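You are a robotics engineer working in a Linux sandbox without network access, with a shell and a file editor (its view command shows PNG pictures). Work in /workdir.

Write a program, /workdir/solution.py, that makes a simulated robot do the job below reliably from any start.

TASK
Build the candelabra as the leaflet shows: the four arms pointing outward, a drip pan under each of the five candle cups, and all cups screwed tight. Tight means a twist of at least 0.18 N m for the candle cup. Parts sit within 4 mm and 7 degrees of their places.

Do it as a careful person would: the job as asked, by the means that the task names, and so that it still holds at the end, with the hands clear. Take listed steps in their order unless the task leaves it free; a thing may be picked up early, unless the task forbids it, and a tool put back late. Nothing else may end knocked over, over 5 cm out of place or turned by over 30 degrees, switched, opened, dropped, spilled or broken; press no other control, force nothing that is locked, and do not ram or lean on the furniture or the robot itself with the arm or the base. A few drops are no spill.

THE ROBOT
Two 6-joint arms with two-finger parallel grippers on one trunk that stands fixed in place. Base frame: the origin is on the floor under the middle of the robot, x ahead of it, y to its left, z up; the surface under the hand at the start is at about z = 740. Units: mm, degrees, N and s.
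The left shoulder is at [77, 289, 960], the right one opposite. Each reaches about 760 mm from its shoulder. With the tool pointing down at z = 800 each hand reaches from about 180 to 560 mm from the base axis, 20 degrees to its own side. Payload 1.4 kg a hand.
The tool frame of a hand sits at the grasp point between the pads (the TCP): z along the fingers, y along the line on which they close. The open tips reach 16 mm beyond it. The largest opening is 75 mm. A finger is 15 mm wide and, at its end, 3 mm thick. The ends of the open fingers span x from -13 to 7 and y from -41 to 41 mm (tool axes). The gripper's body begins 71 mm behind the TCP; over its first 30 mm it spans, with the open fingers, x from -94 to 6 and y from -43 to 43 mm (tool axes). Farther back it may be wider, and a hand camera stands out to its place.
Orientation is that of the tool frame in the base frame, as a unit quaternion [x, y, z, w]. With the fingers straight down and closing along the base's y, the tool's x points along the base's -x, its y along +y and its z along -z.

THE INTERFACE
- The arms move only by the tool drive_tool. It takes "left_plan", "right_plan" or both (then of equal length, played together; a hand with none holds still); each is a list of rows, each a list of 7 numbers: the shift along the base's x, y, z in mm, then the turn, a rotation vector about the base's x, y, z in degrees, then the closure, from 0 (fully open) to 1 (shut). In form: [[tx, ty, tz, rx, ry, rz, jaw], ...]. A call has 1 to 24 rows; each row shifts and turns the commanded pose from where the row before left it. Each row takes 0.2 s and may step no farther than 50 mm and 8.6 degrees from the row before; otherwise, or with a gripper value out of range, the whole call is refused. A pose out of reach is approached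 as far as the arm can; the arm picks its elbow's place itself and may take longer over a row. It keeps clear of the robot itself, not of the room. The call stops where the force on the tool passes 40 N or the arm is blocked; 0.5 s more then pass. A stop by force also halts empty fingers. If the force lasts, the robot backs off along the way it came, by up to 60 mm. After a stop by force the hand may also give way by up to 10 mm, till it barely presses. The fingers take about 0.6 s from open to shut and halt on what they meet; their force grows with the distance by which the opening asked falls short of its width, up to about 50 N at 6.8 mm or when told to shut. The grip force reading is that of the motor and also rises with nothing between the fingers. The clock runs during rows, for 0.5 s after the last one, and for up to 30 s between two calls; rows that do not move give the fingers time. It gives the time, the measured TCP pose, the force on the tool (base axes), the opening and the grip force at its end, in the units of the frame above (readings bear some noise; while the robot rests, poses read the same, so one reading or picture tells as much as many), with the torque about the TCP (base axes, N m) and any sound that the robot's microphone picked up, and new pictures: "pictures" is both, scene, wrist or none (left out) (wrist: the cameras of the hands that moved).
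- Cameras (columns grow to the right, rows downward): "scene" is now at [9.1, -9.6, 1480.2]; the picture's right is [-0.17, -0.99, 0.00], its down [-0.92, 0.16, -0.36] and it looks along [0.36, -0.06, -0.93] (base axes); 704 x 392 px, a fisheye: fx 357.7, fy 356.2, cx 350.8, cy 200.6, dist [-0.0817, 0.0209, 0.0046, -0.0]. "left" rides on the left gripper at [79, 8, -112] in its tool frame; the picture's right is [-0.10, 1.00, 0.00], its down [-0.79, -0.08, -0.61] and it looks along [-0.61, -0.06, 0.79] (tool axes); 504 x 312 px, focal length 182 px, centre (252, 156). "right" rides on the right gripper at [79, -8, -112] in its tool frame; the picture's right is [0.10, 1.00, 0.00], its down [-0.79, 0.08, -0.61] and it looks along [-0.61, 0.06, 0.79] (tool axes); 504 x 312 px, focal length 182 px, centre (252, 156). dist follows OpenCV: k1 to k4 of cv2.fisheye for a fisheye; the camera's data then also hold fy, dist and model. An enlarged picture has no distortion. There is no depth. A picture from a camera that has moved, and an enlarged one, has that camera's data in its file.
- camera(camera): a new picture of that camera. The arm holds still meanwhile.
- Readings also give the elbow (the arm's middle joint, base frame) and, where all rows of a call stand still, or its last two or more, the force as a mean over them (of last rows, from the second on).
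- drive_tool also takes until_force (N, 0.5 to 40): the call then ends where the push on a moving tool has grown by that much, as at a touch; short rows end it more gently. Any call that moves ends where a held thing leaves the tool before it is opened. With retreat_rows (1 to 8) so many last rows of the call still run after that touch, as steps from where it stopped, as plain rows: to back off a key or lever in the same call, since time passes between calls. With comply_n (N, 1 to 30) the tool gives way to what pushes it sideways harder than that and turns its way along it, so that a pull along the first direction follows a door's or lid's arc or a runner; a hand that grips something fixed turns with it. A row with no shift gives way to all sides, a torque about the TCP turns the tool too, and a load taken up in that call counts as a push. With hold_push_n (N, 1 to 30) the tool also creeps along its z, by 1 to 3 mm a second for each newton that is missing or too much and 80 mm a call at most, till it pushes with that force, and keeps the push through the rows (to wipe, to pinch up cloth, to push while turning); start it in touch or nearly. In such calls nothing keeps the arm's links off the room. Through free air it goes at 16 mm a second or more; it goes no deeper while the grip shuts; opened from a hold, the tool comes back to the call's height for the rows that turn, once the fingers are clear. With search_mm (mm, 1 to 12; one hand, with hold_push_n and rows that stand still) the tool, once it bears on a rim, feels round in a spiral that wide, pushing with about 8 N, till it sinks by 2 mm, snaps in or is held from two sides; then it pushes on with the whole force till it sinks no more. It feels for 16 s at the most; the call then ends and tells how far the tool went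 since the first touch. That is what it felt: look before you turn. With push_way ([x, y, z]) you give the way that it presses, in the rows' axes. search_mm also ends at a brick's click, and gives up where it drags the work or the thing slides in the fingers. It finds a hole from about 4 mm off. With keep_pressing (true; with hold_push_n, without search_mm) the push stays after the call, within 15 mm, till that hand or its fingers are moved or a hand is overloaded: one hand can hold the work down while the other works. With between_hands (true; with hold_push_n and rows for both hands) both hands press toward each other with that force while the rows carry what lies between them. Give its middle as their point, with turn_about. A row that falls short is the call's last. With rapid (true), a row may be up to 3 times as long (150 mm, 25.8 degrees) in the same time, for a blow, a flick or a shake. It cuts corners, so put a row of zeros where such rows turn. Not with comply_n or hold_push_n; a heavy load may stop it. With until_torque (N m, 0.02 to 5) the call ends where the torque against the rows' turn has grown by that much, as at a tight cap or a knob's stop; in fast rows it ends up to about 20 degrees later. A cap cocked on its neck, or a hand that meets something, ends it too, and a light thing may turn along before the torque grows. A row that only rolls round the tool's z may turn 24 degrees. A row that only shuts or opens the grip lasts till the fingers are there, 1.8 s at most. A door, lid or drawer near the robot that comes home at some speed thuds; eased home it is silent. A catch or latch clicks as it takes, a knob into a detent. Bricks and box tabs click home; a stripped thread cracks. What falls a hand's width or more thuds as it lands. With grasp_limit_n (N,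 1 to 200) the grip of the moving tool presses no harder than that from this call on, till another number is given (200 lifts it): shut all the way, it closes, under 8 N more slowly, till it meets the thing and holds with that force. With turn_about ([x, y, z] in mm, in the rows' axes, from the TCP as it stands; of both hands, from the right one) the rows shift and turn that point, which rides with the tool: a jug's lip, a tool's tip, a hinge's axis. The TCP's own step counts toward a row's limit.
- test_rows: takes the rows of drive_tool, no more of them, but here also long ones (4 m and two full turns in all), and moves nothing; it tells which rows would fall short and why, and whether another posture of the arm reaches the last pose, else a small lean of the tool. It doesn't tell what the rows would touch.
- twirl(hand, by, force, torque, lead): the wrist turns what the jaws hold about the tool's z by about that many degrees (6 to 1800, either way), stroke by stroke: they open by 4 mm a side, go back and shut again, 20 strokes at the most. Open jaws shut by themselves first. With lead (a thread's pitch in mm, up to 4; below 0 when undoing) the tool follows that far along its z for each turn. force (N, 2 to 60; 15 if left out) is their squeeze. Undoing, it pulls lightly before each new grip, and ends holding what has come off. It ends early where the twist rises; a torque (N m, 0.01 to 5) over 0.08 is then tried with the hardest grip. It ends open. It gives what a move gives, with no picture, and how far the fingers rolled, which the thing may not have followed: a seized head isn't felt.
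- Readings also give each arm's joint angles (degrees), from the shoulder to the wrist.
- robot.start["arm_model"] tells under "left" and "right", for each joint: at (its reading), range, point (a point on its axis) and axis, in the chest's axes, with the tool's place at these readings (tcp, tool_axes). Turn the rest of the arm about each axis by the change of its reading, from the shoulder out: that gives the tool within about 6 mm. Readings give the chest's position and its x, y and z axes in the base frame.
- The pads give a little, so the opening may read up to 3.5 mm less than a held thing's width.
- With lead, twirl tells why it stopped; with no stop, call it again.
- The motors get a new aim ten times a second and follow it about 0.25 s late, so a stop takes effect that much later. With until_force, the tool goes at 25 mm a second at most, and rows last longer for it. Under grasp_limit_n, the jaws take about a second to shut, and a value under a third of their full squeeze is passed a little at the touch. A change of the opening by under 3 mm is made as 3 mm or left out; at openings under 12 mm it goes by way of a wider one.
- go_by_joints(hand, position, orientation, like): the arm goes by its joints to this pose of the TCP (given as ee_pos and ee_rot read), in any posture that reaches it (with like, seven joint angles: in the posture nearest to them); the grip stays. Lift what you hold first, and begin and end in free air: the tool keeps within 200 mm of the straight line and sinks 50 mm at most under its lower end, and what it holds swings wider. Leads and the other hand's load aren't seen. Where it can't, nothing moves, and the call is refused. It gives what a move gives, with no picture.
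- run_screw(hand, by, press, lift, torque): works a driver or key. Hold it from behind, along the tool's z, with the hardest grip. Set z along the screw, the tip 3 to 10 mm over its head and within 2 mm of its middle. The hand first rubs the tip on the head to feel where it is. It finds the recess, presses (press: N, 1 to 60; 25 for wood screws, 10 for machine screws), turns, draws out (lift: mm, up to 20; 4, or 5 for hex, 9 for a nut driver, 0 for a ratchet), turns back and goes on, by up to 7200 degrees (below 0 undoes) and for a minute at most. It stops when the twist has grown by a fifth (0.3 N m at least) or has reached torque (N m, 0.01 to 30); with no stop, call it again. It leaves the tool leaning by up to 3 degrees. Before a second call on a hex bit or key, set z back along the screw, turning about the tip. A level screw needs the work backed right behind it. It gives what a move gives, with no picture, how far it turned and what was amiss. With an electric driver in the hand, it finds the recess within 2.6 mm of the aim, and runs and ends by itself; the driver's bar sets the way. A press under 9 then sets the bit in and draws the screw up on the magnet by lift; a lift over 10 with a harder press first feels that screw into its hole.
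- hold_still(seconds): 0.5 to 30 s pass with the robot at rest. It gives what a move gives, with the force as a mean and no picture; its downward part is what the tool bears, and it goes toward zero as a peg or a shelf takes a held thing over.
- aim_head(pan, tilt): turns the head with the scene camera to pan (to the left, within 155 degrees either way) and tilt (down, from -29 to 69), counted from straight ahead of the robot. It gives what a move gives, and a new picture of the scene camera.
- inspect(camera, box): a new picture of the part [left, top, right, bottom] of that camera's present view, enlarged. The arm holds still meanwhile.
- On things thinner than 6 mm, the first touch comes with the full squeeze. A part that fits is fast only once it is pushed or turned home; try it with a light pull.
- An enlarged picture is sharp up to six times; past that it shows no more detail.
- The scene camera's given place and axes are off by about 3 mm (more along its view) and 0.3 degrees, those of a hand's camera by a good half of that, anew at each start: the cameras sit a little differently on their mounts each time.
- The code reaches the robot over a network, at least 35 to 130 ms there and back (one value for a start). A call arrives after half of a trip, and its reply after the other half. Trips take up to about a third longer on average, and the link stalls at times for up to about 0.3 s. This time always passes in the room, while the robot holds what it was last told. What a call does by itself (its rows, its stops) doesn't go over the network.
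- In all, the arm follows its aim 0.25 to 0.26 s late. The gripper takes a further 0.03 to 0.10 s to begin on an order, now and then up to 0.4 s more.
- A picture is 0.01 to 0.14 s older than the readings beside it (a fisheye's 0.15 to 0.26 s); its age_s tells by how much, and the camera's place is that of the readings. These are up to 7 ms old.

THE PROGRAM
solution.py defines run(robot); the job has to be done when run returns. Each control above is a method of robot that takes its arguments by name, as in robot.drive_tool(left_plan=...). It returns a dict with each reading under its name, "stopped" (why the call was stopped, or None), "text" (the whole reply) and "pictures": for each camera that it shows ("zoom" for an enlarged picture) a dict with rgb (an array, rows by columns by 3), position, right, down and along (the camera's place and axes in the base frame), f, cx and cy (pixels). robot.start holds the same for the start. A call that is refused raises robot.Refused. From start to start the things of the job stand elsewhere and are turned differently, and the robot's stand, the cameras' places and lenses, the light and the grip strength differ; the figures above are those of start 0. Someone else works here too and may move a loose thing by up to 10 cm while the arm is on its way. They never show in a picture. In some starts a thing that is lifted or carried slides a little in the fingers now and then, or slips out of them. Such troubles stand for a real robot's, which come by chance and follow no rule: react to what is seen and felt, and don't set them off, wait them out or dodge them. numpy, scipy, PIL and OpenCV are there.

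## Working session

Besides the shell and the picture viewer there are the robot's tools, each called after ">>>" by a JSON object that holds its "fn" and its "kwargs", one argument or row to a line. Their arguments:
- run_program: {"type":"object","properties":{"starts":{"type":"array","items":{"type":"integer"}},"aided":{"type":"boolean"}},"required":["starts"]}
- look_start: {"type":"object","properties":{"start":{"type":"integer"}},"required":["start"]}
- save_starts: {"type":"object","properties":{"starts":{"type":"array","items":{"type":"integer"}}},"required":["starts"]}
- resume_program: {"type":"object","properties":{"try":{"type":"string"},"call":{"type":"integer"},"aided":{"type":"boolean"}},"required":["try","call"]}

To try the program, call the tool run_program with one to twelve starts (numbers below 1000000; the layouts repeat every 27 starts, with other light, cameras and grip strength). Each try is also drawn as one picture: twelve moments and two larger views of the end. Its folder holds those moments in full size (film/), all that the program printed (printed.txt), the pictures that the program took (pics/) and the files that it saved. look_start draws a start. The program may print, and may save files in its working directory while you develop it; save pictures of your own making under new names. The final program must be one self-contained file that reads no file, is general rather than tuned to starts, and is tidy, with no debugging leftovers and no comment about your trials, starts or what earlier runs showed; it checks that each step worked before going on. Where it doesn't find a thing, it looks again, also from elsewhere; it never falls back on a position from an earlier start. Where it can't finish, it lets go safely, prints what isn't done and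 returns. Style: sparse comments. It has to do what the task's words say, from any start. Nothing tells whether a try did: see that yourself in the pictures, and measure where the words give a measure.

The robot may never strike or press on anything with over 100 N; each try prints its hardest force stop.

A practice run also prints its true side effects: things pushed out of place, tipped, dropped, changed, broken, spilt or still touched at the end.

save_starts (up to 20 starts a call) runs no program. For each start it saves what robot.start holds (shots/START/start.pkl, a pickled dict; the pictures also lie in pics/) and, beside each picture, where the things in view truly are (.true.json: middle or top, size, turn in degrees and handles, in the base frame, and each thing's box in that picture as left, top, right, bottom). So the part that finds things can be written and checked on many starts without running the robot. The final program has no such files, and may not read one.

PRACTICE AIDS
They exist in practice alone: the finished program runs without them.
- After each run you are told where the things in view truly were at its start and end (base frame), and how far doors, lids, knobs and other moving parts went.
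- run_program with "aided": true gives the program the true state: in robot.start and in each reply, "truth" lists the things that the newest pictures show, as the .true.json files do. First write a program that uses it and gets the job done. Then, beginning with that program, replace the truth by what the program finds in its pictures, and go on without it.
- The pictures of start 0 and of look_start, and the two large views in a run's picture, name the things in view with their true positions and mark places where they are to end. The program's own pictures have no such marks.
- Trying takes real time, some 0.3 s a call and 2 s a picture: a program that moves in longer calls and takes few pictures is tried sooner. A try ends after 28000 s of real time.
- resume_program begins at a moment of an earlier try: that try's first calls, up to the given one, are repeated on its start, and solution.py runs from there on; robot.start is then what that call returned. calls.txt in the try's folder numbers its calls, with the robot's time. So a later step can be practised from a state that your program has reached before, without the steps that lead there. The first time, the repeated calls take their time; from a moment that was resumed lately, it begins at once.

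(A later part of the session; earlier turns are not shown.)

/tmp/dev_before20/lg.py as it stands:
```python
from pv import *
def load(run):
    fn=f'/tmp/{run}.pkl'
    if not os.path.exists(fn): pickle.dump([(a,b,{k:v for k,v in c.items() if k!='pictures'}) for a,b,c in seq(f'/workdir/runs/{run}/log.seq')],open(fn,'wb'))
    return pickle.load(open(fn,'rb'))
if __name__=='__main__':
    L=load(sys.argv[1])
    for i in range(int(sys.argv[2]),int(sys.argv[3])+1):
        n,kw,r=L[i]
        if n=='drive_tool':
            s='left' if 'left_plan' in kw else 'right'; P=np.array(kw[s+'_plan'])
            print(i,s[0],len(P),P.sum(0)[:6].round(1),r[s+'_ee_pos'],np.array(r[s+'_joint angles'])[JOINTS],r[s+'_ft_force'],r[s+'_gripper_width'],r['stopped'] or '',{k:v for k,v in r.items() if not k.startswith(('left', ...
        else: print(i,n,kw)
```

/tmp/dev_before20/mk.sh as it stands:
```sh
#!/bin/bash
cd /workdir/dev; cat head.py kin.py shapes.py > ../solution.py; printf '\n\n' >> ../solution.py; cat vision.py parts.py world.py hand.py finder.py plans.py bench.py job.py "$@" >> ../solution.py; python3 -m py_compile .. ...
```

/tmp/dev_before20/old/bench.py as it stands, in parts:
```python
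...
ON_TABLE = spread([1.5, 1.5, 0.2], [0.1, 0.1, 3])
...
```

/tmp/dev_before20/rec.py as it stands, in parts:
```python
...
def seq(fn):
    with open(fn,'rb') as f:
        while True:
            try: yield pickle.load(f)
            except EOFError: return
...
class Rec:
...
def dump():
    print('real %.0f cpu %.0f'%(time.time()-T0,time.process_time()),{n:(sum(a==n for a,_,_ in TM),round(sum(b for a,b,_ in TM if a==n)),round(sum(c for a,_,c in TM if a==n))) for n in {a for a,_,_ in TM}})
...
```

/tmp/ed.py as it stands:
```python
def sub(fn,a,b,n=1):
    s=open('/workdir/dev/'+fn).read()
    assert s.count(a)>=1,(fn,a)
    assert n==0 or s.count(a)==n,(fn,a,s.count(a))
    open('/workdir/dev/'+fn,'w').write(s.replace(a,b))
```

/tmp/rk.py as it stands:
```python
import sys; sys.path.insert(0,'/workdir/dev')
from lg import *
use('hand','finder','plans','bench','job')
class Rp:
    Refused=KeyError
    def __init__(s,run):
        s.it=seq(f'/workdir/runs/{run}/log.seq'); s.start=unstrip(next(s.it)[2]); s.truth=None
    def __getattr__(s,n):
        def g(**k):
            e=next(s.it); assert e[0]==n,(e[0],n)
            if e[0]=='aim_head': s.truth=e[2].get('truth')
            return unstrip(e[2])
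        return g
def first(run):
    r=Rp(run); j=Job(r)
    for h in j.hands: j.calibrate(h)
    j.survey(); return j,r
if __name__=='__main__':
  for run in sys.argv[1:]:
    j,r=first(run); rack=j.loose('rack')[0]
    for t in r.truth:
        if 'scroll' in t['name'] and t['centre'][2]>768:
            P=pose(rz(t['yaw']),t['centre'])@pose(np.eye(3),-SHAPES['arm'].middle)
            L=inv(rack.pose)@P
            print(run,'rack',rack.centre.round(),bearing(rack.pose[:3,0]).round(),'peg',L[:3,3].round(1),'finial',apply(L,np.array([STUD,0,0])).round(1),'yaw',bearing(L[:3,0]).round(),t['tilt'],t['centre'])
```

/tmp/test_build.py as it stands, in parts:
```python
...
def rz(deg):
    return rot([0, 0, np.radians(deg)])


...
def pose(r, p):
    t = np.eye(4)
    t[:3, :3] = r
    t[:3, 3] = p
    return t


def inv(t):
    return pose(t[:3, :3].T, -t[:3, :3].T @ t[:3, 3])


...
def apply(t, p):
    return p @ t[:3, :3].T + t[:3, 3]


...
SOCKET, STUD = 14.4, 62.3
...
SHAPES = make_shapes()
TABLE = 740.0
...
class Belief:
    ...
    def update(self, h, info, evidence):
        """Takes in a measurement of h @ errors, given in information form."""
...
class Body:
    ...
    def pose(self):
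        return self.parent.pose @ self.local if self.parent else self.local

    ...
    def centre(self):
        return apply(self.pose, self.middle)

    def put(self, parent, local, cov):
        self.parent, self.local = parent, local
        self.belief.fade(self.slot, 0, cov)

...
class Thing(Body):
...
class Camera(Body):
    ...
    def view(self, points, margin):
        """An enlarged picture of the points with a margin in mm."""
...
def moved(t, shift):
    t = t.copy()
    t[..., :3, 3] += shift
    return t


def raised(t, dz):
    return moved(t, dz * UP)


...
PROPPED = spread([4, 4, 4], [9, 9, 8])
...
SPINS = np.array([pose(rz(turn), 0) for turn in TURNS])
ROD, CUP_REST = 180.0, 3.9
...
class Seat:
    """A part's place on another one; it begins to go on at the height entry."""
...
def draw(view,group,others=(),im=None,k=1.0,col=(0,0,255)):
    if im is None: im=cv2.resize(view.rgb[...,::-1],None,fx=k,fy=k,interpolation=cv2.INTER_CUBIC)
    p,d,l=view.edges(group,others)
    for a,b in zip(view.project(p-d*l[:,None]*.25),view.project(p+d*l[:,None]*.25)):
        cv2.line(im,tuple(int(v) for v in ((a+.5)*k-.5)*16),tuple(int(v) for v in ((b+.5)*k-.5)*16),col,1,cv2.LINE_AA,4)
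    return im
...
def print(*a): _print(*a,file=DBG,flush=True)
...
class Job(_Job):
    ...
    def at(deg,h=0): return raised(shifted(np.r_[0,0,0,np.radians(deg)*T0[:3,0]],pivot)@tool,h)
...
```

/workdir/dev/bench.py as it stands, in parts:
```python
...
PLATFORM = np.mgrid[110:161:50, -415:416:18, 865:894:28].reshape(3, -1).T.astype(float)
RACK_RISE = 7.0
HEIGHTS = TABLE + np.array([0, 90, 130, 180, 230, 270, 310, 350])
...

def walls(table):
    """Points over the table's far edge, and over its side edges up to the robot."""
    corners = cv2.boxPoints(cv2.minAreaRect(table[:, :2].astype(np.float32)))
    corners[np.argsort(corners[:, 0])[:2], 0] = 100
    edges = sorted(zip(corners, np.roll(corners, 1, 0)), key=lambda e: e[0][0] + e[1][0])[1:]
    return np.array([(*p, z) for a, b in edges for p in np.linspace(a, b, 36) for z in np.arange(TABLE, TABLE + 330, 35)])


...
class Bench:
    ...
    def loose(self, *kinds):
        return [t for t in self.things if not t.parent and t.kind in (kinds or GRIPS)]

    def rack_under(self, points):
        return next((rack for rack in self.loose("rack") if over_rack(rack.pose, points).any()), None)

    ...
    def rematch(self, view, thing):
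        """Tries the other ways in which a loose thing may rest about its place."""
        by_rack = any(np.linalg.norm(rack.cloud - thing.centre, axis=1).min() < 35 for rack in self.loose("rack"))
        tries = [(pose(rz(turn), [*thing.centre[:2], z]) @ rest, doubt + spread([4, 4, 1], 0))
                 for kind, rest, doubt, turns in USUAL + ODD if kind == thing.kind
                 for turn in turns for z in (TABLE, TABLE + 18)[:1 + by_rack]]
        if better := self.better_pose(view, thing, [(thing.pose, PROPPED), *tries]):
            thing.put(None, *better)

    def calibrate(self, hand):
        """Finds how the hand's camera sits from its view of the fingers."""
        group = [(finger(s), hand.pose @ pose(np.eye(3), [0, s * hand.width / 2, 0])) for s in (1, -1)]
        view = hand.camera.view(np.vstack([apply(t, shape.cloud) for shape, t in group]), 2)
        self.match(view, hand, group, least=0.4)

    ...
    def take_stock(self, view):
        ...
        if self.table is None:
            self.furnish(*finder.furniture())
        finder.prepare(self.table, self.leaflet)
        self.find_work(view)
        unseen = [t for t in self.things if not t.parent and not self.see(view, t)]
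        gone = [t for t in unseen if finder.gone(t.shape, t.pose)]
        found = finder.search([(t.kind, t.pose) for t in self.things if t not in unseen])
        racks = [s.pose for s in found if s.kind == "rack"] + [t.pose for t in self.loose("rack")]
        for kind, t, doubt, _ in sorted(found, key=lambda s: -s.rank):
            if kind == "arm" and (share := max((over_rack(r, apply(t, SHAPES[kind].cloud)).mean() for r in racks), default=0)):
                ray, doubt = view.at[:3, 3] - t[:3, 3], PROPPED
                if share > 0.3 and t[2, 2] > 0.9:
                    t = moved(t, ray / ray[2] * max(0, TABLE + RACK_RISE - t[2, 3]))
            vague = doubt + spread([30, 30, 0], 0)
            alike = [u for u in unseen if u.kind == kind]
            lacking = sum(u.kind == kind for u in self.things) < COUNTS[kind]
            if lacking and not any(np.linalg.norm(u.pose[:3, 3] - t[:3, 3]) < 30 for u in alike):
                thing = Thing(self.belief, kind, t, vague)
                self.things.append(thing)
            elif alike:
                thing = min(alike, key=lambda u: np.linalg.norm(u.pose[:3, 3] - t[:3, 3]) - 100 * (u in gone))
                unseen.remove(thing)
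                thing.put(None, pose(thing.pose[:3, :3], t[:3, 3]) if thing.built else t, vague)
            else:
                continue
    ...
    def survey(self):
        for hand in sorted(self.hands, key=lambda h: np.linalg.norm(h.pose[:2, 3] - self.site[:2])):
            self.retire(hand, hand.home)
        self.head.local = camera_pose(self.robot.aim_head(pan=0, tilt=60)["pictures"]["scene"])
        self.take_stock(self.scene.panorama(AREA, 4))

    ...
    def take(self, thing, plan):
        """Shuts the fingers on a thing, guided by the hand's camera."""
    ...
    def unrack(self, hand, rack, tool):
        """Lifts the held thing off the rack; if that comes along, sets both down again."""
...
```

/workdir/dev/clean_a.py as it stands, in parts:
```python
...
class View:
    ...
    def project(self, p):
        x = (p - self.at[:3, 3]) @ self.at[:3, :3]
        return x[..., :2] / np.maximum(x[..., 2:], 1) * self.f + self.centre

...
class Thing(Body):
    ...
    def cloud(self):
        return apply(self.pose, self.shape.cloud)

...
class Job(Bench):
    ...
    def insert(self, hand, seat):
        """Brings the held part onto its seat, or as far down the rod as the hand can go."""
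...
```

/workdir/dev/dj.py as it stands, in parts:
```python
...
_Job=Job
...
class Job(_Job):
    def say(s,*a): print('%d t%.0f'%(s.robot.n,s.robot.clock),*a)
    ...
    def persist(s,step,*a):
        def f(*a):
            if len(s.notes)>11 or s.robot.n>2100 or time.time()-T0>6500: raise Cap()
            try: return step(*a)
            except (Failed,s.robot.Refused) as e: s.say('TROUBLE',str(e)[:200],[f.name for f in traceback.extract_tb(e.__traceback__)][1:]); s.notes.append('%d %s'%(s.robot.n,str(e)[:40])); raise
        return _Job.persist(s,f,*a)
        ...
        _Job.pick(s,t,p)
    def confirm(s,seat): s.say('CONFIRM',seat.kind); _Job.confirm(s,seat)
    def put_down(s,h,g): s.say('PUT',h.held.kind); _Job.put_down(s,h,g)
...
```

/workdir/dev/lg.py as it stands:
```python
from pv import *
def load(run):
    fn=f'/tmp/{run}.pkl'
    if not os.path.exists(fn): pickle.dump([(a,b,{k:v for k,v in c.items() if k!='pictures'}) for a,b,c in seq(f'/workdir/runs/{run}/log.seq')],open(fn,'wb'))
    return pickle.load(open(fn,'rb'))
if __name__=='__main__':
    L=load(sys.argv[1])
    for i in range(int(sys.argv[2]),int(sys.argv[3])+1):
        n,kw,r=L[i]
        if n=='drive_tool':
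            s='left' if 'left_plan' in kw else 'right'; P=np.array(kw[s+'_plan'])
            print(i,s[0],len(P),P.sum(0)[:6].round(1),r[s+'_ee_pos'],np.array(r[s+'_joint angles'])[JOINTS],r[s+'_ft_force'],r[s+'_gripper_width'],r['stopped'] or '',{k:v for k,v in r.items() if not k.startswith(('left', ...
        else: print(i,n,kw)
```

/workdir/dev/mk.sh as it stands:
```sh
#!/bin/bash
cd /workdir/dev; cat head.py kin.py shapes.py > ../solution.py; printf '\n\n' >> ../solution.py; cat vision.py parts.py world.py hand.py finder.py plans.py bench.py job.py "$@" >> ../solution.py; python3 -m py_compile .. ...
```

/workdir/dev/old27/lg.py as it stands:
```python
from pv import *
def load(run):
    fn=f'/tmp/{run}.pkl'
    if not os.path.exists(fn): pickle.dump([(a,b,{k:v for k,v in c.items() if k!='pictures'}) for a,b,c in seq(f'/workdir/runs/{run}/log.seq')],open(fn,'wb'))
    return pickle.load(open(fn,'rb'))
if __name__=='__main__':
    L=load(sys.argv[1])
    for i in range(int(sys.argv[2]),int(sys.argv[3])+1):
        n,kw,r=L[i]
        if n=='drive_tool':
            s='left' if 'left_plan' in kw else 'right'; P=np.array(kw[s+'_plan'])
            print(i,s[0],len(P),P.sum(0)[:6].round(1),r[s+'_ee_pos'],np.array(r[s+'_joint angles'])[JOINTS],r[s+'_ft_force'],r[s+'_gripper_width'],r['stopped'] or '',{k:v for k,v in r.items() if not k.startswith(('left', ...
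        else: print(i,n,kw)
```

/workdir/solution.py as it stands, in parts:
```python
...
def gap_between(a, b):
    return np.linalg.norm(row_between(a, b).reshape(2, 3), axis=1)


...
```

```bash
cd /workdir/dev; sed -n 495,506p /workdir/runs/033_start24/calls.txt | cut -c1-200; cat > /tmp/t.py <<'EOF'
def run(robot):
    first=next(seq('/workdir/runs/036_start24/log.seq'))[2]
    st=robot.start; st['pictures']=dict(st.get('pictures') or {})
    for k in ('arm_model','chest position'): st.setdefault(k,first[k])
    for c in ('left','right','scene'): st['pictures'].update(robot.camera(camera=c)['pictures'])
    robot=Rec(robot); j=Job(robot)
    for h in j.hands: j.calibrate(h)
    j.survey()
    rack=j.loose('rack')[0]
    for t in j.loose('arm'):
        if j.rack_under(t.cloud): _print(t.centre.round(1),t.pose[:3,:3].round(2).tolist(),(inv(rack.pose)@t.pose)[:3,3].round(1))
    _print([t for t in robot.last.get('truth') or [] if 'scroll' in t['name']][:4])
    dump()
EOF
./mk.sh rec.py dj.py /tmp/t.py
```

```text
495 650.4 s drive_tool
496 651.2 s drive_tool
497 652.1 s drive_tool
498 654.2 s drive_tool
499 655.6 s drive_tool
500 660.2 s drive_tool
501 663.9 s drive_tool
502 665.0 s aim_head
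503 665.2 s inspect
504 665.4 s inspect
505 665.5 s inspect
506 665.7 s inspect
```

>>> {"fn": "resume_program", "kwargs": {
  "try": "033_start24",
  "call": 502,
  "aided": true
}}

```text
start 24: the program ran to its end; ended at 669 s after 14 calls; force stops 0; side effects: none; picture: runs/038_start24/film.png
truly, at the start (base frame, mm): candelabra foot middle [468.0, 17.0, 830.0], turned -93.0 degrees; chased stem middle [585.0, 207.0, 762.0], turned 91.0 degrees; blue bead middle [661.0, 282.0, 749.0], turned -59.0 degrees; arm hub middle [403.0, 451.0, 753.0], turned -89.0 degrees; flanged neck middle [648.0, 201.0, 758.0], turned -114.0 degrees; scrolled arm middle [354.0, 101.0, 766.0], turned 88.0 degrees; drip pan middle [437.0, -109.0, 746.0], turned -60.0 degrees; scrolled arm middle [385.0, 265.0, 773.0], turned -173.0 degrees; drip pan middle [516.0, -194.0, 746.0], turned 27.0 degrees; scrolled arm middle [596.0, 67.0, 766.0], turned 77.0 degrees; drip pan middle [414.0, -260.0, 746.0], turned -13.0 degrees; scrolled arm middle [328.0, 192.0, 766.0], turned 93.0 degrees; drip pan middle [575.0, -58.0, 746.0], turned -14.0 degrees; drip pan middle [348.0, -71.0, 746.0], turned 94.0 degrees; candle cup middle [373.0, -406.0, 756.0], turned -135.0 degrees; candle cup middle [525.0, -281.0, 756.0], turned -66.0 degrees
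truly, at the end (base frame, mm): candelabra foot middle [398.0, -31.0, 830.0], turned -93.0 degrees; chased stem middle [399.0, -31.0, 796.0], turned 59.0 degrees; arm hub middle [398.0, -31.0, 850.0], turned -133.0 degrees; flanged neck middle [648.0, 201.0, 758.0], turned -114.0 degrees; scrolled arm middle [365.0, -66.0, 864.0], turned -133.0 degrees; drip pan middle [480.0, -375.0, 746.0], turned -100.0 degrees; scrolled arm middle [379.0, 284.0, 759.0], turned -173.0 degrees; drip pan middle [516.0, -194.0, 746.0], turned 27.0 degrees; scrolled arm middle [431.0, 4.0, 865.0], turned 47.0 degrees; drip pan middle [414.0, -260.0, 746.0], turned -13.0 degrees; scrolled arm middle [434.0, -64.0, 864.0], turned -43.0 degrees; drip pan middle [575.0, -58.0, 746.0], turned -14.0 degrees; drip pan middle [421.0, -497.0, 746.0], turned 23.0 degrees; candle cup middle [373.0, -406.0, 756.0], turned -135.0 degrees; candle cup middle [525.0, -281.0, 756.0], turned -66.0 degrees; candle cup middle [286.0, -198.0, 756.0], turned -49.0 degrees
[379.  291.2 747. ] [[-0.96, -0.22, -0.16], [-0.21, 0.22, 0.95], [-0.17, 0.95, -0.26]] [15.4 27.  19.6]
[{'name': 'scrolled arm', 'centre': [365.0, -66.0, 864.0], 'size': [75.0, 17.0, 52.0], 'yaw': -133.0, 'tilt': 1, 'foot_top_z': [838.0, 891.0]}, {'name': 'scrolled arm', 'centre': [379.0, 284.0, 759.0], 'size': [75.0, 17.0, 52.0], 'yaw': -173.0, 'tilt': 116, 'foot_top_z': [734.0, 785.0]}, {'name': 'scrolled arm', 'centre': [431.0, 4.0, 865.0], 'size': [75.0, 17.0, 52.0], 'yaw': 47.0, 'tilt': 1, 'foot_top_z': [838.0, 891.0]}, {'name': 'scrolled arm', 'centre': [434.0, -64.0, 864.0], 'size': [75.0, 17.0, 52.0], 'yaw': -43.0, 'tilt': 1, 'foot_top_z': [838.0, 891.0]}]
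```

```bash
cd /workdir/dev; cp clean_a.py ../solution.py; cat /workdir/runs/038_start24/dbg.txt | cut -c1-220 | tail -30; cat > /tmp/b1.py <<'EOF'
import sys; sys.path.insert(0,'/tmp')
exec(open('/tmp/rk.py').read().split("if __name__")[0])
r=Rp('038_start24'); j=Job(r)
for h in j.hands: j.calibrate(h)
V=[]; ts=j.take_stock
j.take_stock=lambda v:(V.append(v),ts(v))
j.survey(); v=V[0]
rack=j.loose('rack')[0]; t=[t for t in j.loose('arm') if j.rack_under(t.cloud)][0]
im=draw(v,[(t.shape,t.pose),(rack.shape,rack.pose)],k=3.0)
u=(v.project(t.centre[None])[0]*3).astype(int)
raw=cv2.resize(v.rgb[...,::-1],None,fx=3,fy=3,interpolation=cv2.INTER_CUBIC)
cv2.imwrite('/tmp/m.png',np.hstack([a[u[1]-330:u[1]+270,u[0]-300:u[0]+400] for a in (raw,im)]))
print(t.centre,t.cloud[:,2].min())
EOF
python3 /tmp/b1.py
```

```text
     m 1 left fingers+ q0.84 n97 [ 0.03 -2.86 -0.91] [ 0.31 -0.56 -0.83] 
     m 2 right fingers+ q0.78 n90 [2.91 0.12 0.82] [-0.28 -0.42  0.27] 
     m 11 scene rack q0.89 n203 [ 0.05  0.02 -0.09] [-0.04  0.04 -0.  ] 
     m 11 scene cup q0.83 n46 [0.16 0.19 0.01] [-0.01 -0.01 -0.  ] 
     m 11 scene cup q0.81 n43 [0.06 0.46 0.  ] [-0.01 -0.01  0.08] 
     m 11 scene cup q0.80 n45 [-0.08  0.64  0.01] [-0.   -0.   -0.02] 
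     m 11 scene cup q0.80 n36 [-0.27  0.91 -0.  ] [-0.01 -0.01  0.15] 
     m 11 scene cup q0.76 n39 [-0.48  1.23  0.01] [-0.02 -0.01  0.23] 
     m 11 scene neck q0.72 n32 [-0.14  1.29  0.  ] [-0.    0.    0.21] 
     m 11 scene pan q0.65 n43 [-0.5   1.31  0.01] [-0.   -0.02 -0.26] 
     m 11 scene pan q0.65 n45 [-0.91  1.55  0.01] [-0.01 -0.02 -0.29] 
     m 11 scene pan q0.64 n46 [-1.41  2.23  0.01] [-0.02 -0.02  0.38] 
     m 11 scene pan q0.64 n48 [-1.69  2.98  0.02] [-0.03 -0.02  0.06] 
     m 11 scene pan q0.63 n48 [-1.46  2.53  0.01] [-0.02 -0.02 -0.05] 
     m 11 scene foot q0.58 n75 [-1.04  1.93 -0.  ] [ 0.09 -0.01 -0.69] 
     m 11 scene arm q0.65 n20 [1.41 1.02 2.39] [ -8.6  -14.82  -3.89] 
11 t667 stock [('rack', 445, 263, 749, 1.0), ('cup', 316, -143, 757, 1.0), ('cup', 363, -179, 757, 1.0), ('cup', 279, -197, 757, 1.0), ('cup', 518, -280, 756, 1.0), ('cup', 366, -405, 757, 1.0), ('neck', 641, 201, 758, 1
real 25 cpu 6 {'aim_head': (1, 2, 667), 'inspect': (10, 14, 0)}
[379.02 291.18 747.02] 730.2662657569932
```

View /tmp/m.png

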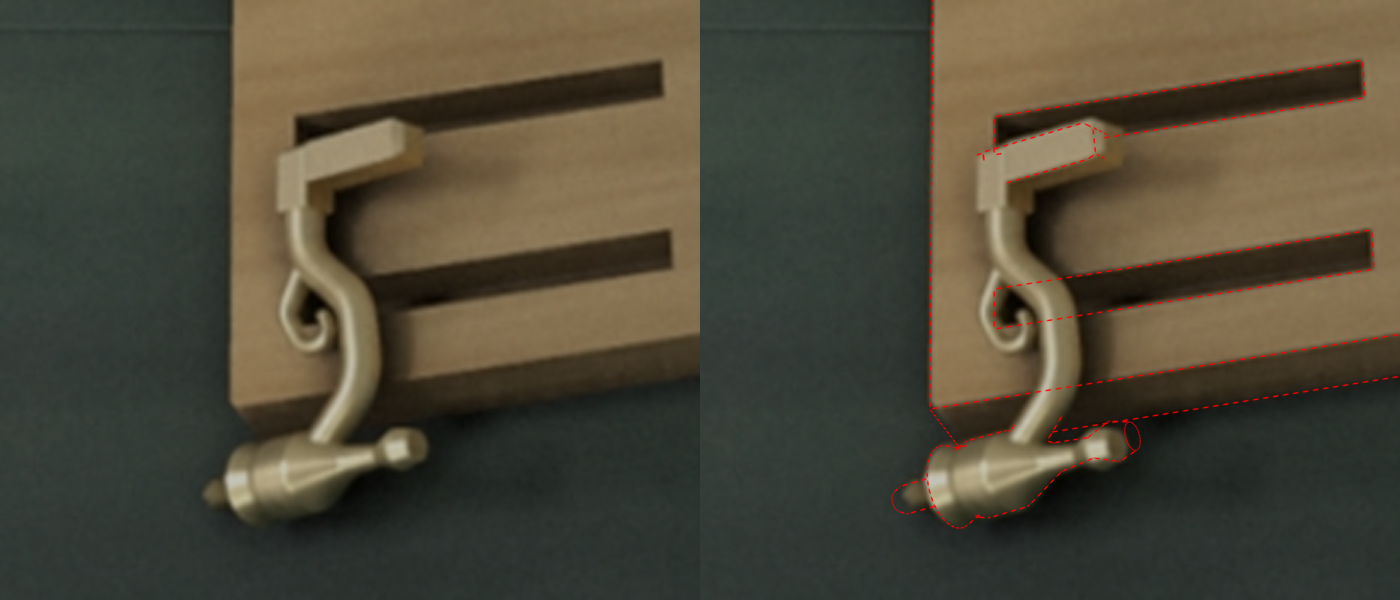

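```bash
cd /workdir/dev; python3 - <<'EOF'
exec(open('/tmp/ed.py').read())
sub('bench.py','''            if kind == "arm" and (share := max((over_rack(r, apply(t, SHAPES[kind].cloud)).mean() for r in racks), default=0)):
                ray, doubt = view.at[:3, 3] - t[:3, 3], PROPPED
                if share > 0.3 and t[2, 2] > 0.9:
                    t = moved(t, ray / ray[2] * max(0, TABLE + RACK_RISE - t[2, 3]))
            vague''','''            cloud, ray = apply(t, SHAPES[kind].cloud), view.at[:3, 3] - t[:3, 3]
            for over in (over_rack(rack, cloud) for rack in racks if kind not in ("rack", "foot")):
                slotted = kind == "arm" and t[2, 2] > 0.9
                doubt = PROPPED if over.mean() > (0 if kind == "arm" else 0.3) else doubt
                if over.mean() > 0.3:
                    sunk = RACK_RISE - t[2, 3] if slotted else RACK_TOP - np.percentile(cloud[over, 2], 3)
                    t = moved(t, ray / ray[2] * max(0, TABLE + sunk))
            vague''')
sub('bench.py','RACK_RISE = 7.0','RACK_RISE, RACK_TOP = 7.0, 18.0')
sub('bench.py','(TABLE, TABLE + 18)[:1 + by_rack]','(TABLE, TABLE + RACK_TOP)[:1 + by_rack]')
EOF
python3 /tmp/b1.py; cat > /tmp/t.py <<'EOF'
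def run(robot):
    first=next(seq('/workdir/runs/036_start24/log.seq'))[2]
    st=robot.start; st['pictures']=dict(st.get('pictures') or {})
    for k in ('arm_model','chest position'): st.setdefault(k,first[k])
    for c in ('left','right','scene'): st['pictures'].update(robot.camera(camera=c)['pictures'])
    robot=Rec(robot); j=Job(robot)
    for h in j.hands: j.calibrate(h)
    j.survey()
    j.foot=j.loose('foot')[0]; j.foot.built=True; j.foot.put(None,pose(rz(-133),[398,-31,TABLE]),ON_TABLE); j.site=j.foot.pose[:3,3].copy()
    def add(seat):
        t=Thing(j.belief,seat.kind,seat.pose,ON_TABLE); j.things.append(t); seat.take(t,0); seat.done=True; return t
    for k,z in (('stem',34),('bead',79),('hub',97)):
        s=Seat(k,j.foot,raised(np.eye(4),z),ROD-z); j.seats.append(s); hub=add(s)
    seats=[Seat('arm',hub,spin@pose(np.eye(3),[SOCKET,0,2]),24) for spin in SPINS[::9]]; j.seats+=seats
    for s in seats[:3]: add(s)
    j.survey()
    _print([(t.centre.round(),t.pose[2,2].round(2)) for t in j.loose('arm')])
    try: j.persist(j.advance,seats)
    except Exception as e: _print('FAILED',repr(e)); print(traceback.format_exc())
    _print(Job.notes); dump()
EOF
./mk.sh rec.py dj.py /tmp/t.py
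```

```text
[371.56 283.83 763.2 ] 747.4544555719397
```

View /tmp/m.png

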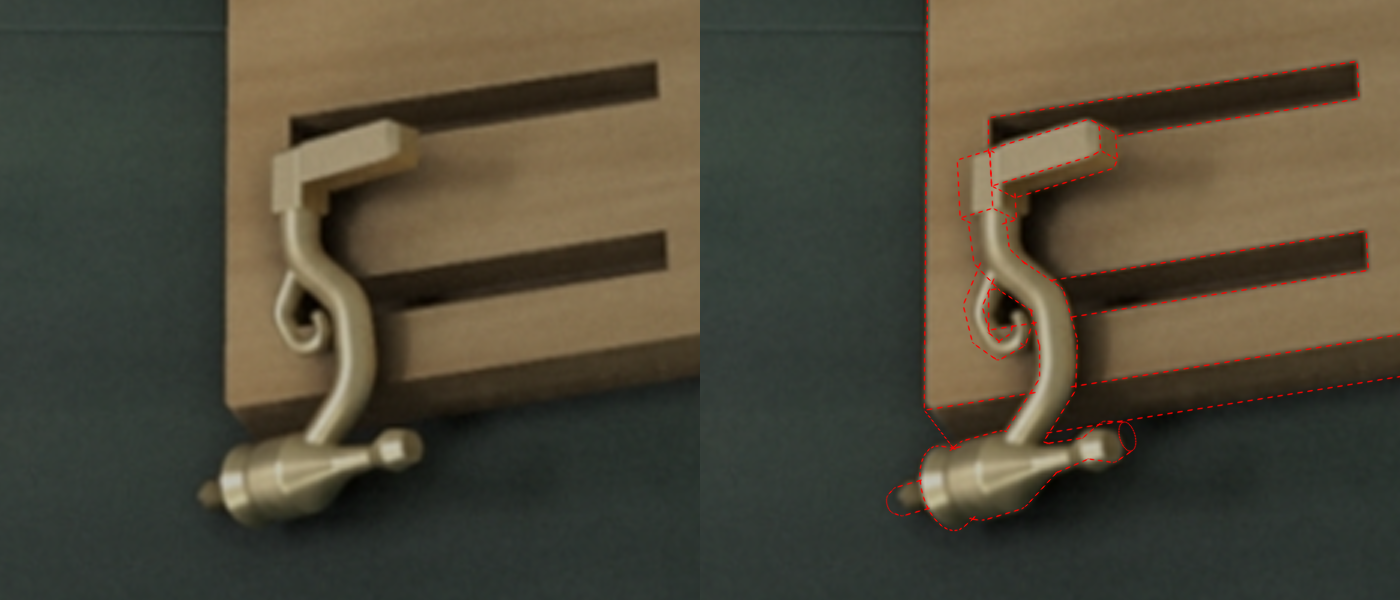

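>>> {"fn": "resume_program", "kwargs": {
  "try": "033_start24",
  "call": 502,
  "aided": true
}}

```text
start 24: the program ran to its end; ended at 812 s after 101 calls; force stops 0; side effects: none; picture: runs/039_start24/film.png
truly, at the start (base frame, mm): candelabra foot middle [468.0, 17.0, 830.0], turned -93.0 degrees; chased stem middle [585.0, 207.0, 762.0], turned 91.0 degrees; blue bead middle [661.0, 282.0, 749.0], turned -59.0 degrees; arm hub middle [403.0, 451.0, 753.0], turned -89.0 degrees; flanged neck middle [648.0, 201.0, 758.0], turned -114.0 degrees; scrolled arm middle [354.0, 101.0, 766.0], turned 88.0 degrees; drip pan middle [437.0, -109.0, 746.0], turned -60.0 degrees; scrolled arm middle [385.0, 265.0, 773.0], turned -173.0 degrees; drip pan middle [516.0, -194.0, 746.0], turned 27.0 degrees; scrolled arm middle [596.0, 67.0, 766.0], turned 77.0 degrees; drip pan middle [414.0, -260.0, 746.0], turned -13.0 degrees; scrolled arm middle [328.0, 192.0, 766.0], turned 93.0 degrees; drip pan middle [575.0, -58.0, 746.0], turned -14.0 degrees; drip pan middle [348.0, -71.0, 746.0], turned 94.0 degrees; candle cup middle [373.0, -406.0, 756.0], turned -135.0 degrees; candle cup middle [525.0, -281.0, 756.0], turned -66.0 degrees
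truly, at the end (base frame, mm): candelabra foot middle [398.0, -31.0, 830.0], turned -93.0 degrees; chased stem middle [399.0, -31.0, 796.0], turned 59.0 degrees; blue bead middle [398.0, -32.0, 828.0], turned -110.0 degrees; arm hub middle [399.0, -31.0, 850.0], turned -135.0 degrees; flanged neck middle [648.0, 201.0, 758.0], turned -114.0 degrees; scrolled arm middle [365.0, -65.0, 864.0], turned -135.0 degrees; drip pan middle [480.0, -375.0, 746.0], turned -100.0 degrees; scrolled arm middle [365.0, 3.0, 865.0], turned 135.0 degrees; drip pan middle [516.0, -194.0, 746.0], turned 27.0 degrees; scrolled arm middle [433.0, 4.0, 864.0], turned 45.0 degrees; drip pan middle [414.0, -260.0, 746.0], turned -13.0 degrees; scrolled arm middle [433.0, -65.0, 865.0], turned -45.0 degrees; drip pan middle [575.0, -58.0, 746.0], turned -14.0 degrees; drip pan middle [421.0, -497.0, 746.0], turned 23.0 degrees; candle cup middle [373.0, -406.0, 756.0], turned -135.0 degrees; candle cup middle [525.0, -281.0, 756.0], turned -66.0 degrees
[(array([372., 284., 762.]), np.float64(-0.37))]
['42 the arm did not stay where it was put']
```

```bash
cd /workdir/dev; cp clean_a.py ../solution.py; grep -v "^     p \|^     m .*\(cup\|pan\|neck\)" /workdir/runs/039_start24/dbg.txt | cut -c1-260 | sed -n 1,90p
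```

```text
     m 1 left fingers+ q0.84 n97 [ 0.03 -2.86 -0.91] [ 0.31 -0.56 -0.83] 
     m 2 right fingers+ q0.78 n90 [2.91 0.11 0.81] [-0.28 -0.4   0.3 ] 
     m 11 scene rack q0.89 n203 [ 0.05  0.02 -0.09] [-0.04  0.04 -0.  ] 
     m 11 scene foot q0.58 n75 [-1.04  1.92 -0.  ] [ 0.09 -0.01 -0.72] 
     m 11 scene arm q0.60 n46 [ 3.7   0.65 -0.09] [-11.07 -12.22  -4.64] 
11 t667 stock [('rack', 445, 263, 749, 1.0), ('cup', 316, -143, 757, 1.0), ('cup', 363, -179, 757, 1.0), ('cup', 279, -197, 757, 1.0), ('cup', 518, -280, 756, 1.0), ('cup', 366, -405, 757, 1.0), ('neck', 641, 201, 758, 1.0), ('pan', 568, -57, 746, 1.0), ('pan'
     m 20 scene foot+ q0.67 n260 [-0.94  0.13  1.18] [-0.08 -0.28  0.02] 
     m 20 scene rack q0.93 n203 [ 0.18 -0.02 -0.59] [0.07 0.05 0.02] 
     m 20 scene foot q0.70 n66 [ 0.3   0.05 -0.52] [-0.04  0.01  0.04] 
     m 20 scene arm q0.77 n56 [ 1.64  0.24 -3.6 ] [-7.1  -4.58 -4.74] 
20 t676 stock [('rack', 444, 264, 749, 1.0), ('cup', 316, -143, 757, 1.0), ('cup', 363, -178, 756, 1.0), ('cup', 279, -197, 757, 1.0), ('cup', 517, -279, 756, 1.0), ('cup', 365, -404, 757, 1.0), ('neck', 641, 202, 758, 1.0), ('pan', 568, -56, 746, 1.0), ('pan'
20 t676 RACKED arm
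20 t676 TAKE arm [372. 284. 762.] -0.37 left lean 22 head -81 cost 67.1 open 24
     travel left [396. 297. 842.]
     post right [ -45. -256.  245.]
     better arm None
23 t696   rematch arm [0. 0.]
     m 23 left arm q0.83 n99 [ 7.48 -3.79 -1.12] [-5.12 -2.57 -2.47] 
     m 23 left rack q0.95 n165 [-0.23  1.26 -0.39] [0.24 1.01 0.42] 
     m 25 left arm q0.75 n155 [0.38 0.26 0.38] [-2.67 -1.7   0.62] 
28 t707   width 7.2 8 [0.8 0.8 0.3]
     m 30 left rack q0.95 n240 [0.41 1.83 0.54] [0.25 0.48 0.11] 
     m 31 left arm q0.75 n144 [-0.32  2.39  0.87] [-1.11 -0.66  0.47] 
31 t711 PUT arm
     travel left [506. 147. 831.]
     m 33 left arm q0.74 n141 [-0.4   0.11  0.42] [ 0.38 -0.27  0.31] 
     m 42 left arm q0.26 n46 [-1.49  4.15 -2.42] [4.48 2.05 3.83] BAD
42 t726 TROUBLE the arm did not stay where it was put ['advance', 'choose', 'prepare', 'relay', 'put_down', 'put_down', 'stand']
     post left [-158.  383.  410.]
     post right [-158. -321.  410.]
     m 53 scene foot+ q0.67 n261 [-0.66  0.05  0.63] [-0.03 -0.25  0.02] 
     m 53 scene rack q0.95 n218 [-0.43 -1.09 -0.51] [ 0.13  0.04 -0.28] 
     m 53 scene foot q0.70 n66 [ 0.37  0.04 -0.63] [-0.03  0.01  0.04] 
     m 53 scene arm q0.45 n33 [-7.9  -2.63 -0.72] [-12.03  -1.05   0.74] BAD
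     m 53 scene arm q0.72 n51 [ 0.07  0.01 -0.11] [0.1  0.07 0.  ] 
53 t736 stock [('rack', 445, 264, 749, 1.0), ('cup', 316, -143, 757, 1.0), ('cup', 363, -179, 756, 1.0), ('cup', 279, -197, 757, 1.0), ('cup', 517, -279, 756, 1.0), ('cup', 365, -404, 757, 1.0), ('neck', 641, 202, 758, 1.0), ('pan', 568, -57, 746, 1.0), ('pan'
53 t736 TAKE arm [490. 120. 746.] 0.03 right lean 35 head -194 cost 29.9 open 32
     travel right [450. 102. 819.]
     post left [106. 291. 295.]
     better arm None
57 t757   rematch arm [0. 0.]
     m 57 right arm q0.80 n98 [ 1.47 12.22 11.63] [ 4.32 -2.63 -1.79] 
     m 59 right arm q0.76 n136 [ 0.78 -1.98 -2.19] [ 1.56 -1.34 -0.01] 
62 t765   width 15.6 16 [-1.5 -2.4  0.5]
     m 64 right arm q0.75 n125 [-0.66  0.04 -0.38] [ 0.57 -1.   -0.22] 
64 t767 INSERT arm [381. -20. 840.]
     travel right [319.  26. 933.]
     m 67 right arm q0.77 n130 [-0.01  0.16 -0.01] [-0.13 -0.08 -0.57] 
     post left [-45. 256. 245.]
     m 69 left foot+ q0.74 n214 [ 1.27 -1.39 -2.29] [-0.36  0.4  -0.3 ] 
     m 70 right foot+ q0.64 n206 [-4.25 -4.54 -4.04] [-0.11  0.42 -1.29] 
     m 71 right arm q0.64 n62 [0.28 0.35 0.23] [-0.88 -0.09 -0.15] 
     m 71 right arm q0.52 n30 [ 1.7  -0.63 -2.35] [ 1.47 -2.57  1.21] BAD
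     m 71 right hub q0.80 n70 [ 0.92  0.12 -0.84] [ 0.22 -1.07 -0.14] 
     m 71 right foot q0.78 n24 [ 0.93  0.18 -0.39] [-0.3   0.05 -0.17] 
     m 73 right arm q0.75 n127 [-0.12 -0.    0.03] [ 0.01 -0.18 -0.13] 
     m 74 right arm q0.79 n77 [ 0.13  0.21 -0.03] [-0.6   0.33 -0.42] 
     m 74 right arm q0.67 n18 [-0.07 -1.19 -0.44] [-0.59 -0.52  0.23] 
     m 74 right arm q0.70 n50 [-0.28 -0.94  0.16] [ 1.03 -1.09  0.35] 
     m 74 right hub q0.80 n41 [ 0.65  0.11 -0.23] [-0.07  0.   -0.02] 
     m 74 right foot q0.87 n22 [ 0.45  0.03 -0.21] [-0.15  0.07 -0.03] 
     m 75 left arm q0.78 n84 [0.65 1.68 1.05] [ 0.22  0.76 -0.21] 
     m 75 left arm q0.78 n53 [ 0.02  0.16 -0.47] [-0.07  0.34  0.44] 
     m 75 left arm q0.77 n28 [-0.35  0.39  0.08] [ 0.34  0.24 -0.58] 
     m 75 left hub q0.85 n50 [ 0.13 -0.65 -0.15] [-0.54  0.18 -0.3 ] 
     m 75 left foot q0.71 n18 [-0.13 -0.14 -0.11] [ 0.01 -0.06 -0.  ] 
75 t785   measure [ 0.24 31.51  0.19] [-0.32  0.29 31.51] sd [0.32 0.34 0.24] F [0.2 0.2 0.4] w 15.6
     CIRCLE
     CIRCLE
     m 85 right arm q0.79 n82 [ 0.88  0.98 -0.14] [-0.31 -0.06 -0.38] 
     m 85 right arm q0.61 n19 [-1.77  2.11 -0.42] [-0.03 -0.34  2.5 ] 
     m 85 right arm q0.66 n49 [-0.34 -0.42  0.4 ] [ 0.16 -0.35  1.13] 
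     m 85 right hub q0.75 n35 [-0.71  0.07  0.26] [-0.24  0.23  0.04] 
     m 85 right foot q0.89 n25 [ 0.4   0.34 -0.19] [-0.2   0.05  0.1 ] 
     m 86 left arm q0.80 n84 [0.79 0.92 0.69] [ 1.4  -1.17  0.02] 
     m 86 left arm q0.69 n42 [-0.6   0.46  0.48] [-0.29  0.32 -0.09] 
     m 86 left arm q0.64 n8 [-0.15  0.05  0.18] [-0.41  0.38 -0.01] 
     m 86 left hub q0.84 n43 [ 0.13 -0.65  0.05] [0.04 0.24 0.15] 
     m 86 left foot q0.91 n24 [ 0.52  0.12 -0.04] [ 0.02 -0.04  0.02] 
86 t800   measure [ 0.56 16.43  0.76] [-0.47 -0.38 16.43] sd [0.33 0.38 0.24] F [-1.  -0.3 -1.7] w 15.6
94 t808   inserted [ 0.32 -1.05  0.31] [-2.9 -2.7  2.5]
     m 97 right arm q0.75 n94 [ 0.47 -0.2  -0.3 ] [-0.27 -0.75 -0.49] 
     m 97 right arm q0.65 n45 [ 1.36 -1.77 -0.34] [ 0.06  0.45 -1.84] 
     m 97 right arm q0.63 n40 [-0.61 -0.44 -0.02] [2.07 1.4  2.13] 
     m 97 right hub q0.74 n42 [ 1.05 -0.02 -0.72] [ 0.34 -0.38  0.66] 
     m 97 right foot q0.88 n30 [ 0.64 -0.09 -0.35] [0.02 0.11 0.05] 
     m 98 left arm q0.78 n90 [-0.51  2.2   0.36] [-0.21  0.02 -0.27] 
     m 98 left arm q0.75 n46 [ 0.46  0.73 -0.27] [ 0.12  0.5  -0.09] 
     m 98 left arm q0.80 n72 [-0.46  0.89 -0.21] [ 0.1  -0.03 -1.89] 
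     m 98 left hub q0.80 n39 [ 0.68 -0.96 -0.51] [-0.29  0.18  0.2 ] 
```

View /workdir/runs/039_start24/film.png

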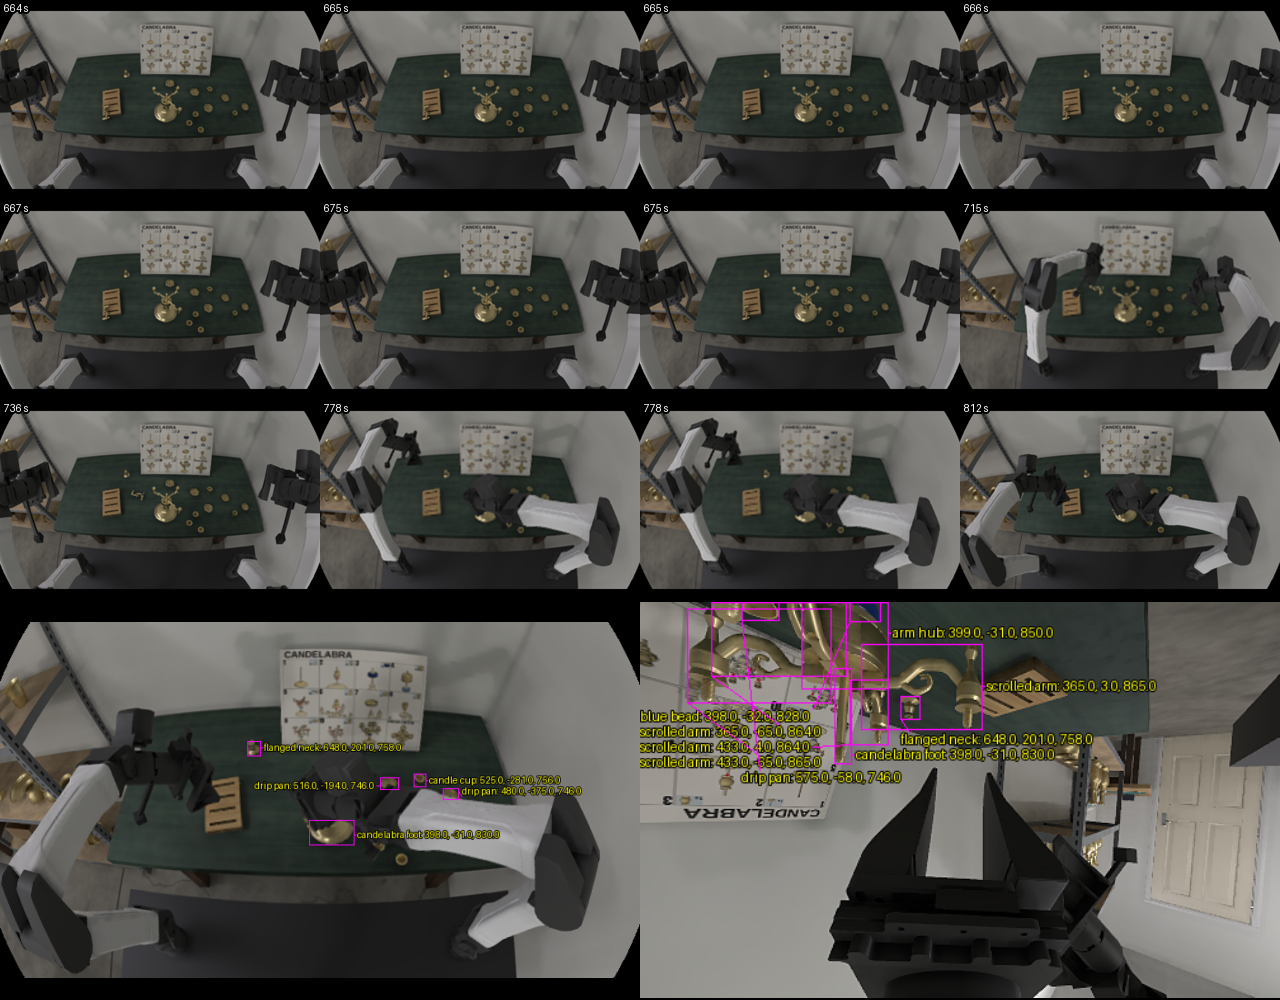

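```bash
cd /workdir/dev; python3 - <<'EOF'
exec(open('/tmp/ed.py').read())
sub('bench.py','''        for kind, t, doubt, _ in sorted(found, key=lambda s: -s.rank):
            cloud, ray = apply(t, SHAPES[kind].cloud), view.at[:3, 3] - t[:3, 3]
            for over in (over_rack(rack, cloud) for rack in racks if kind not in ("rack", "foot")):
                slotted = kind == "arm" and t[2, 2] > 0.9
                doubt = PROPPED if over.mean() > (0 if kind == "arm" else 0.3) else doubt
                if over.mean() > 0.3:
                    sunk = RACK_RISE - t[2, 3] if slotted else RACK_TOP - np.percentile(cloud[over, 2], 3)
                    t = moved(t, ray / ray[2] * max(0, TABLE + sunk))
            vague''','''        for kind, t, doubt in (racked(s, racks, view.at[:3, 3]) for s in sorted(found, key=lambda s: -s.rank)):
            vague''')
sub('bench.py','''def walls(table):''','''def racked(sighting, racks, eye):
    """A sighting's kind, pose and doubt; what was seen over a rack rests on it, nearer to the eye."""
    kind, t, doubt, _ = sighting
    cloud, ray = apply(t, SHAPES[kind].cloud), eye - t[:3, 3]
    for over in (over_rack(rack, cloud) for rack in racks if kind not in ("rack", "foot")):
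        if over.mean() > 0.3:
            slotted = kind == "arm" and t[2, 2] > 0.9
            sunk = TABLE + (RACK_RISE - t[2, 3] if slotted else RACK_TOP - np.percentile(cloud[over, 2], 3))
            return kind, moved(t, ray / ray[2] * max(0, sunk)), PROPPED
        if over.any() and kind == "arm":
            doubt = PROPPED
    return kind, t, doubt


def walls(table):''')
sub('dj.py','''    def confirm(s,seat):''','''    def unrack(s,h,r,t):
        a=r.pose; k=_Job.unrack(s,h,r,t); s.say('  UNRACK',k,gap_between(a,r.pose)); return k
    def pry(s,h,r):
        s.say('  PRY'); k=_Job.pry(s,h,r); s.say('  pried',k); return k
    def confirm(s,seat):''')
EOF
python3 /tmp/b1.py; ./mk.sh; python3 /tmp/unused.py; awk 'length>130' ../solution.py; (timeout 400 python3 mock.py 15 2>&1 | tail -8); ./mk.sh rec.py dj.py
```

```text
[371.56 283.83 763.2 ] 747.4544555719397
never read: ['_', 'run']
2246 lines; longest 130 0 over 130; comments 13 docstrings 128
    !! gap -2.6 room 7 right [ 278. -244. 1117.] hand from [ 197. -239. 1035.] to [ 346. -240. 1109.] other [329. -23. 916.] ['armL30/7'] ['retire', 'run_along', 'run_along', 'follow']
    !! gap -2.4 room 22 left [330. 271. 985.] hand from [464. 260. 985.] to [330. 271. 985.] other [325.  71. 956.] ['cupR15/4'] ['retire', 'run_along', 'run_along', 'follow']
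15 ok el 35 site [375.  15.] 963s robot 587 calls 59s cpu panR15/5> cupR10/5> cupR15/6> footL40/2 stemR44/6v40 beadL48/8v8 hubL20/2 armL30/3 armL30/7 armL20/12 armL42/16 neckL20/4 panR15/0 cupR20/4 (l 10 170) panR15/0 panR15/0 panR30/3 panR35/4 cupR10/4 (r 10 170) cupR15/4 (r 10 170) cupR15/4 (r 10 170) cupR35/7 (l 10 170)
   inside 77 risk,n,k,inside,lack [  6.6  28.3  12.5 204.8   0.2] rise inside [242. 242. 211. 242. 185. 212. 242. 185. 165. 185. 185. 185. 242. 243. 185. 185. 109. 242.]
```

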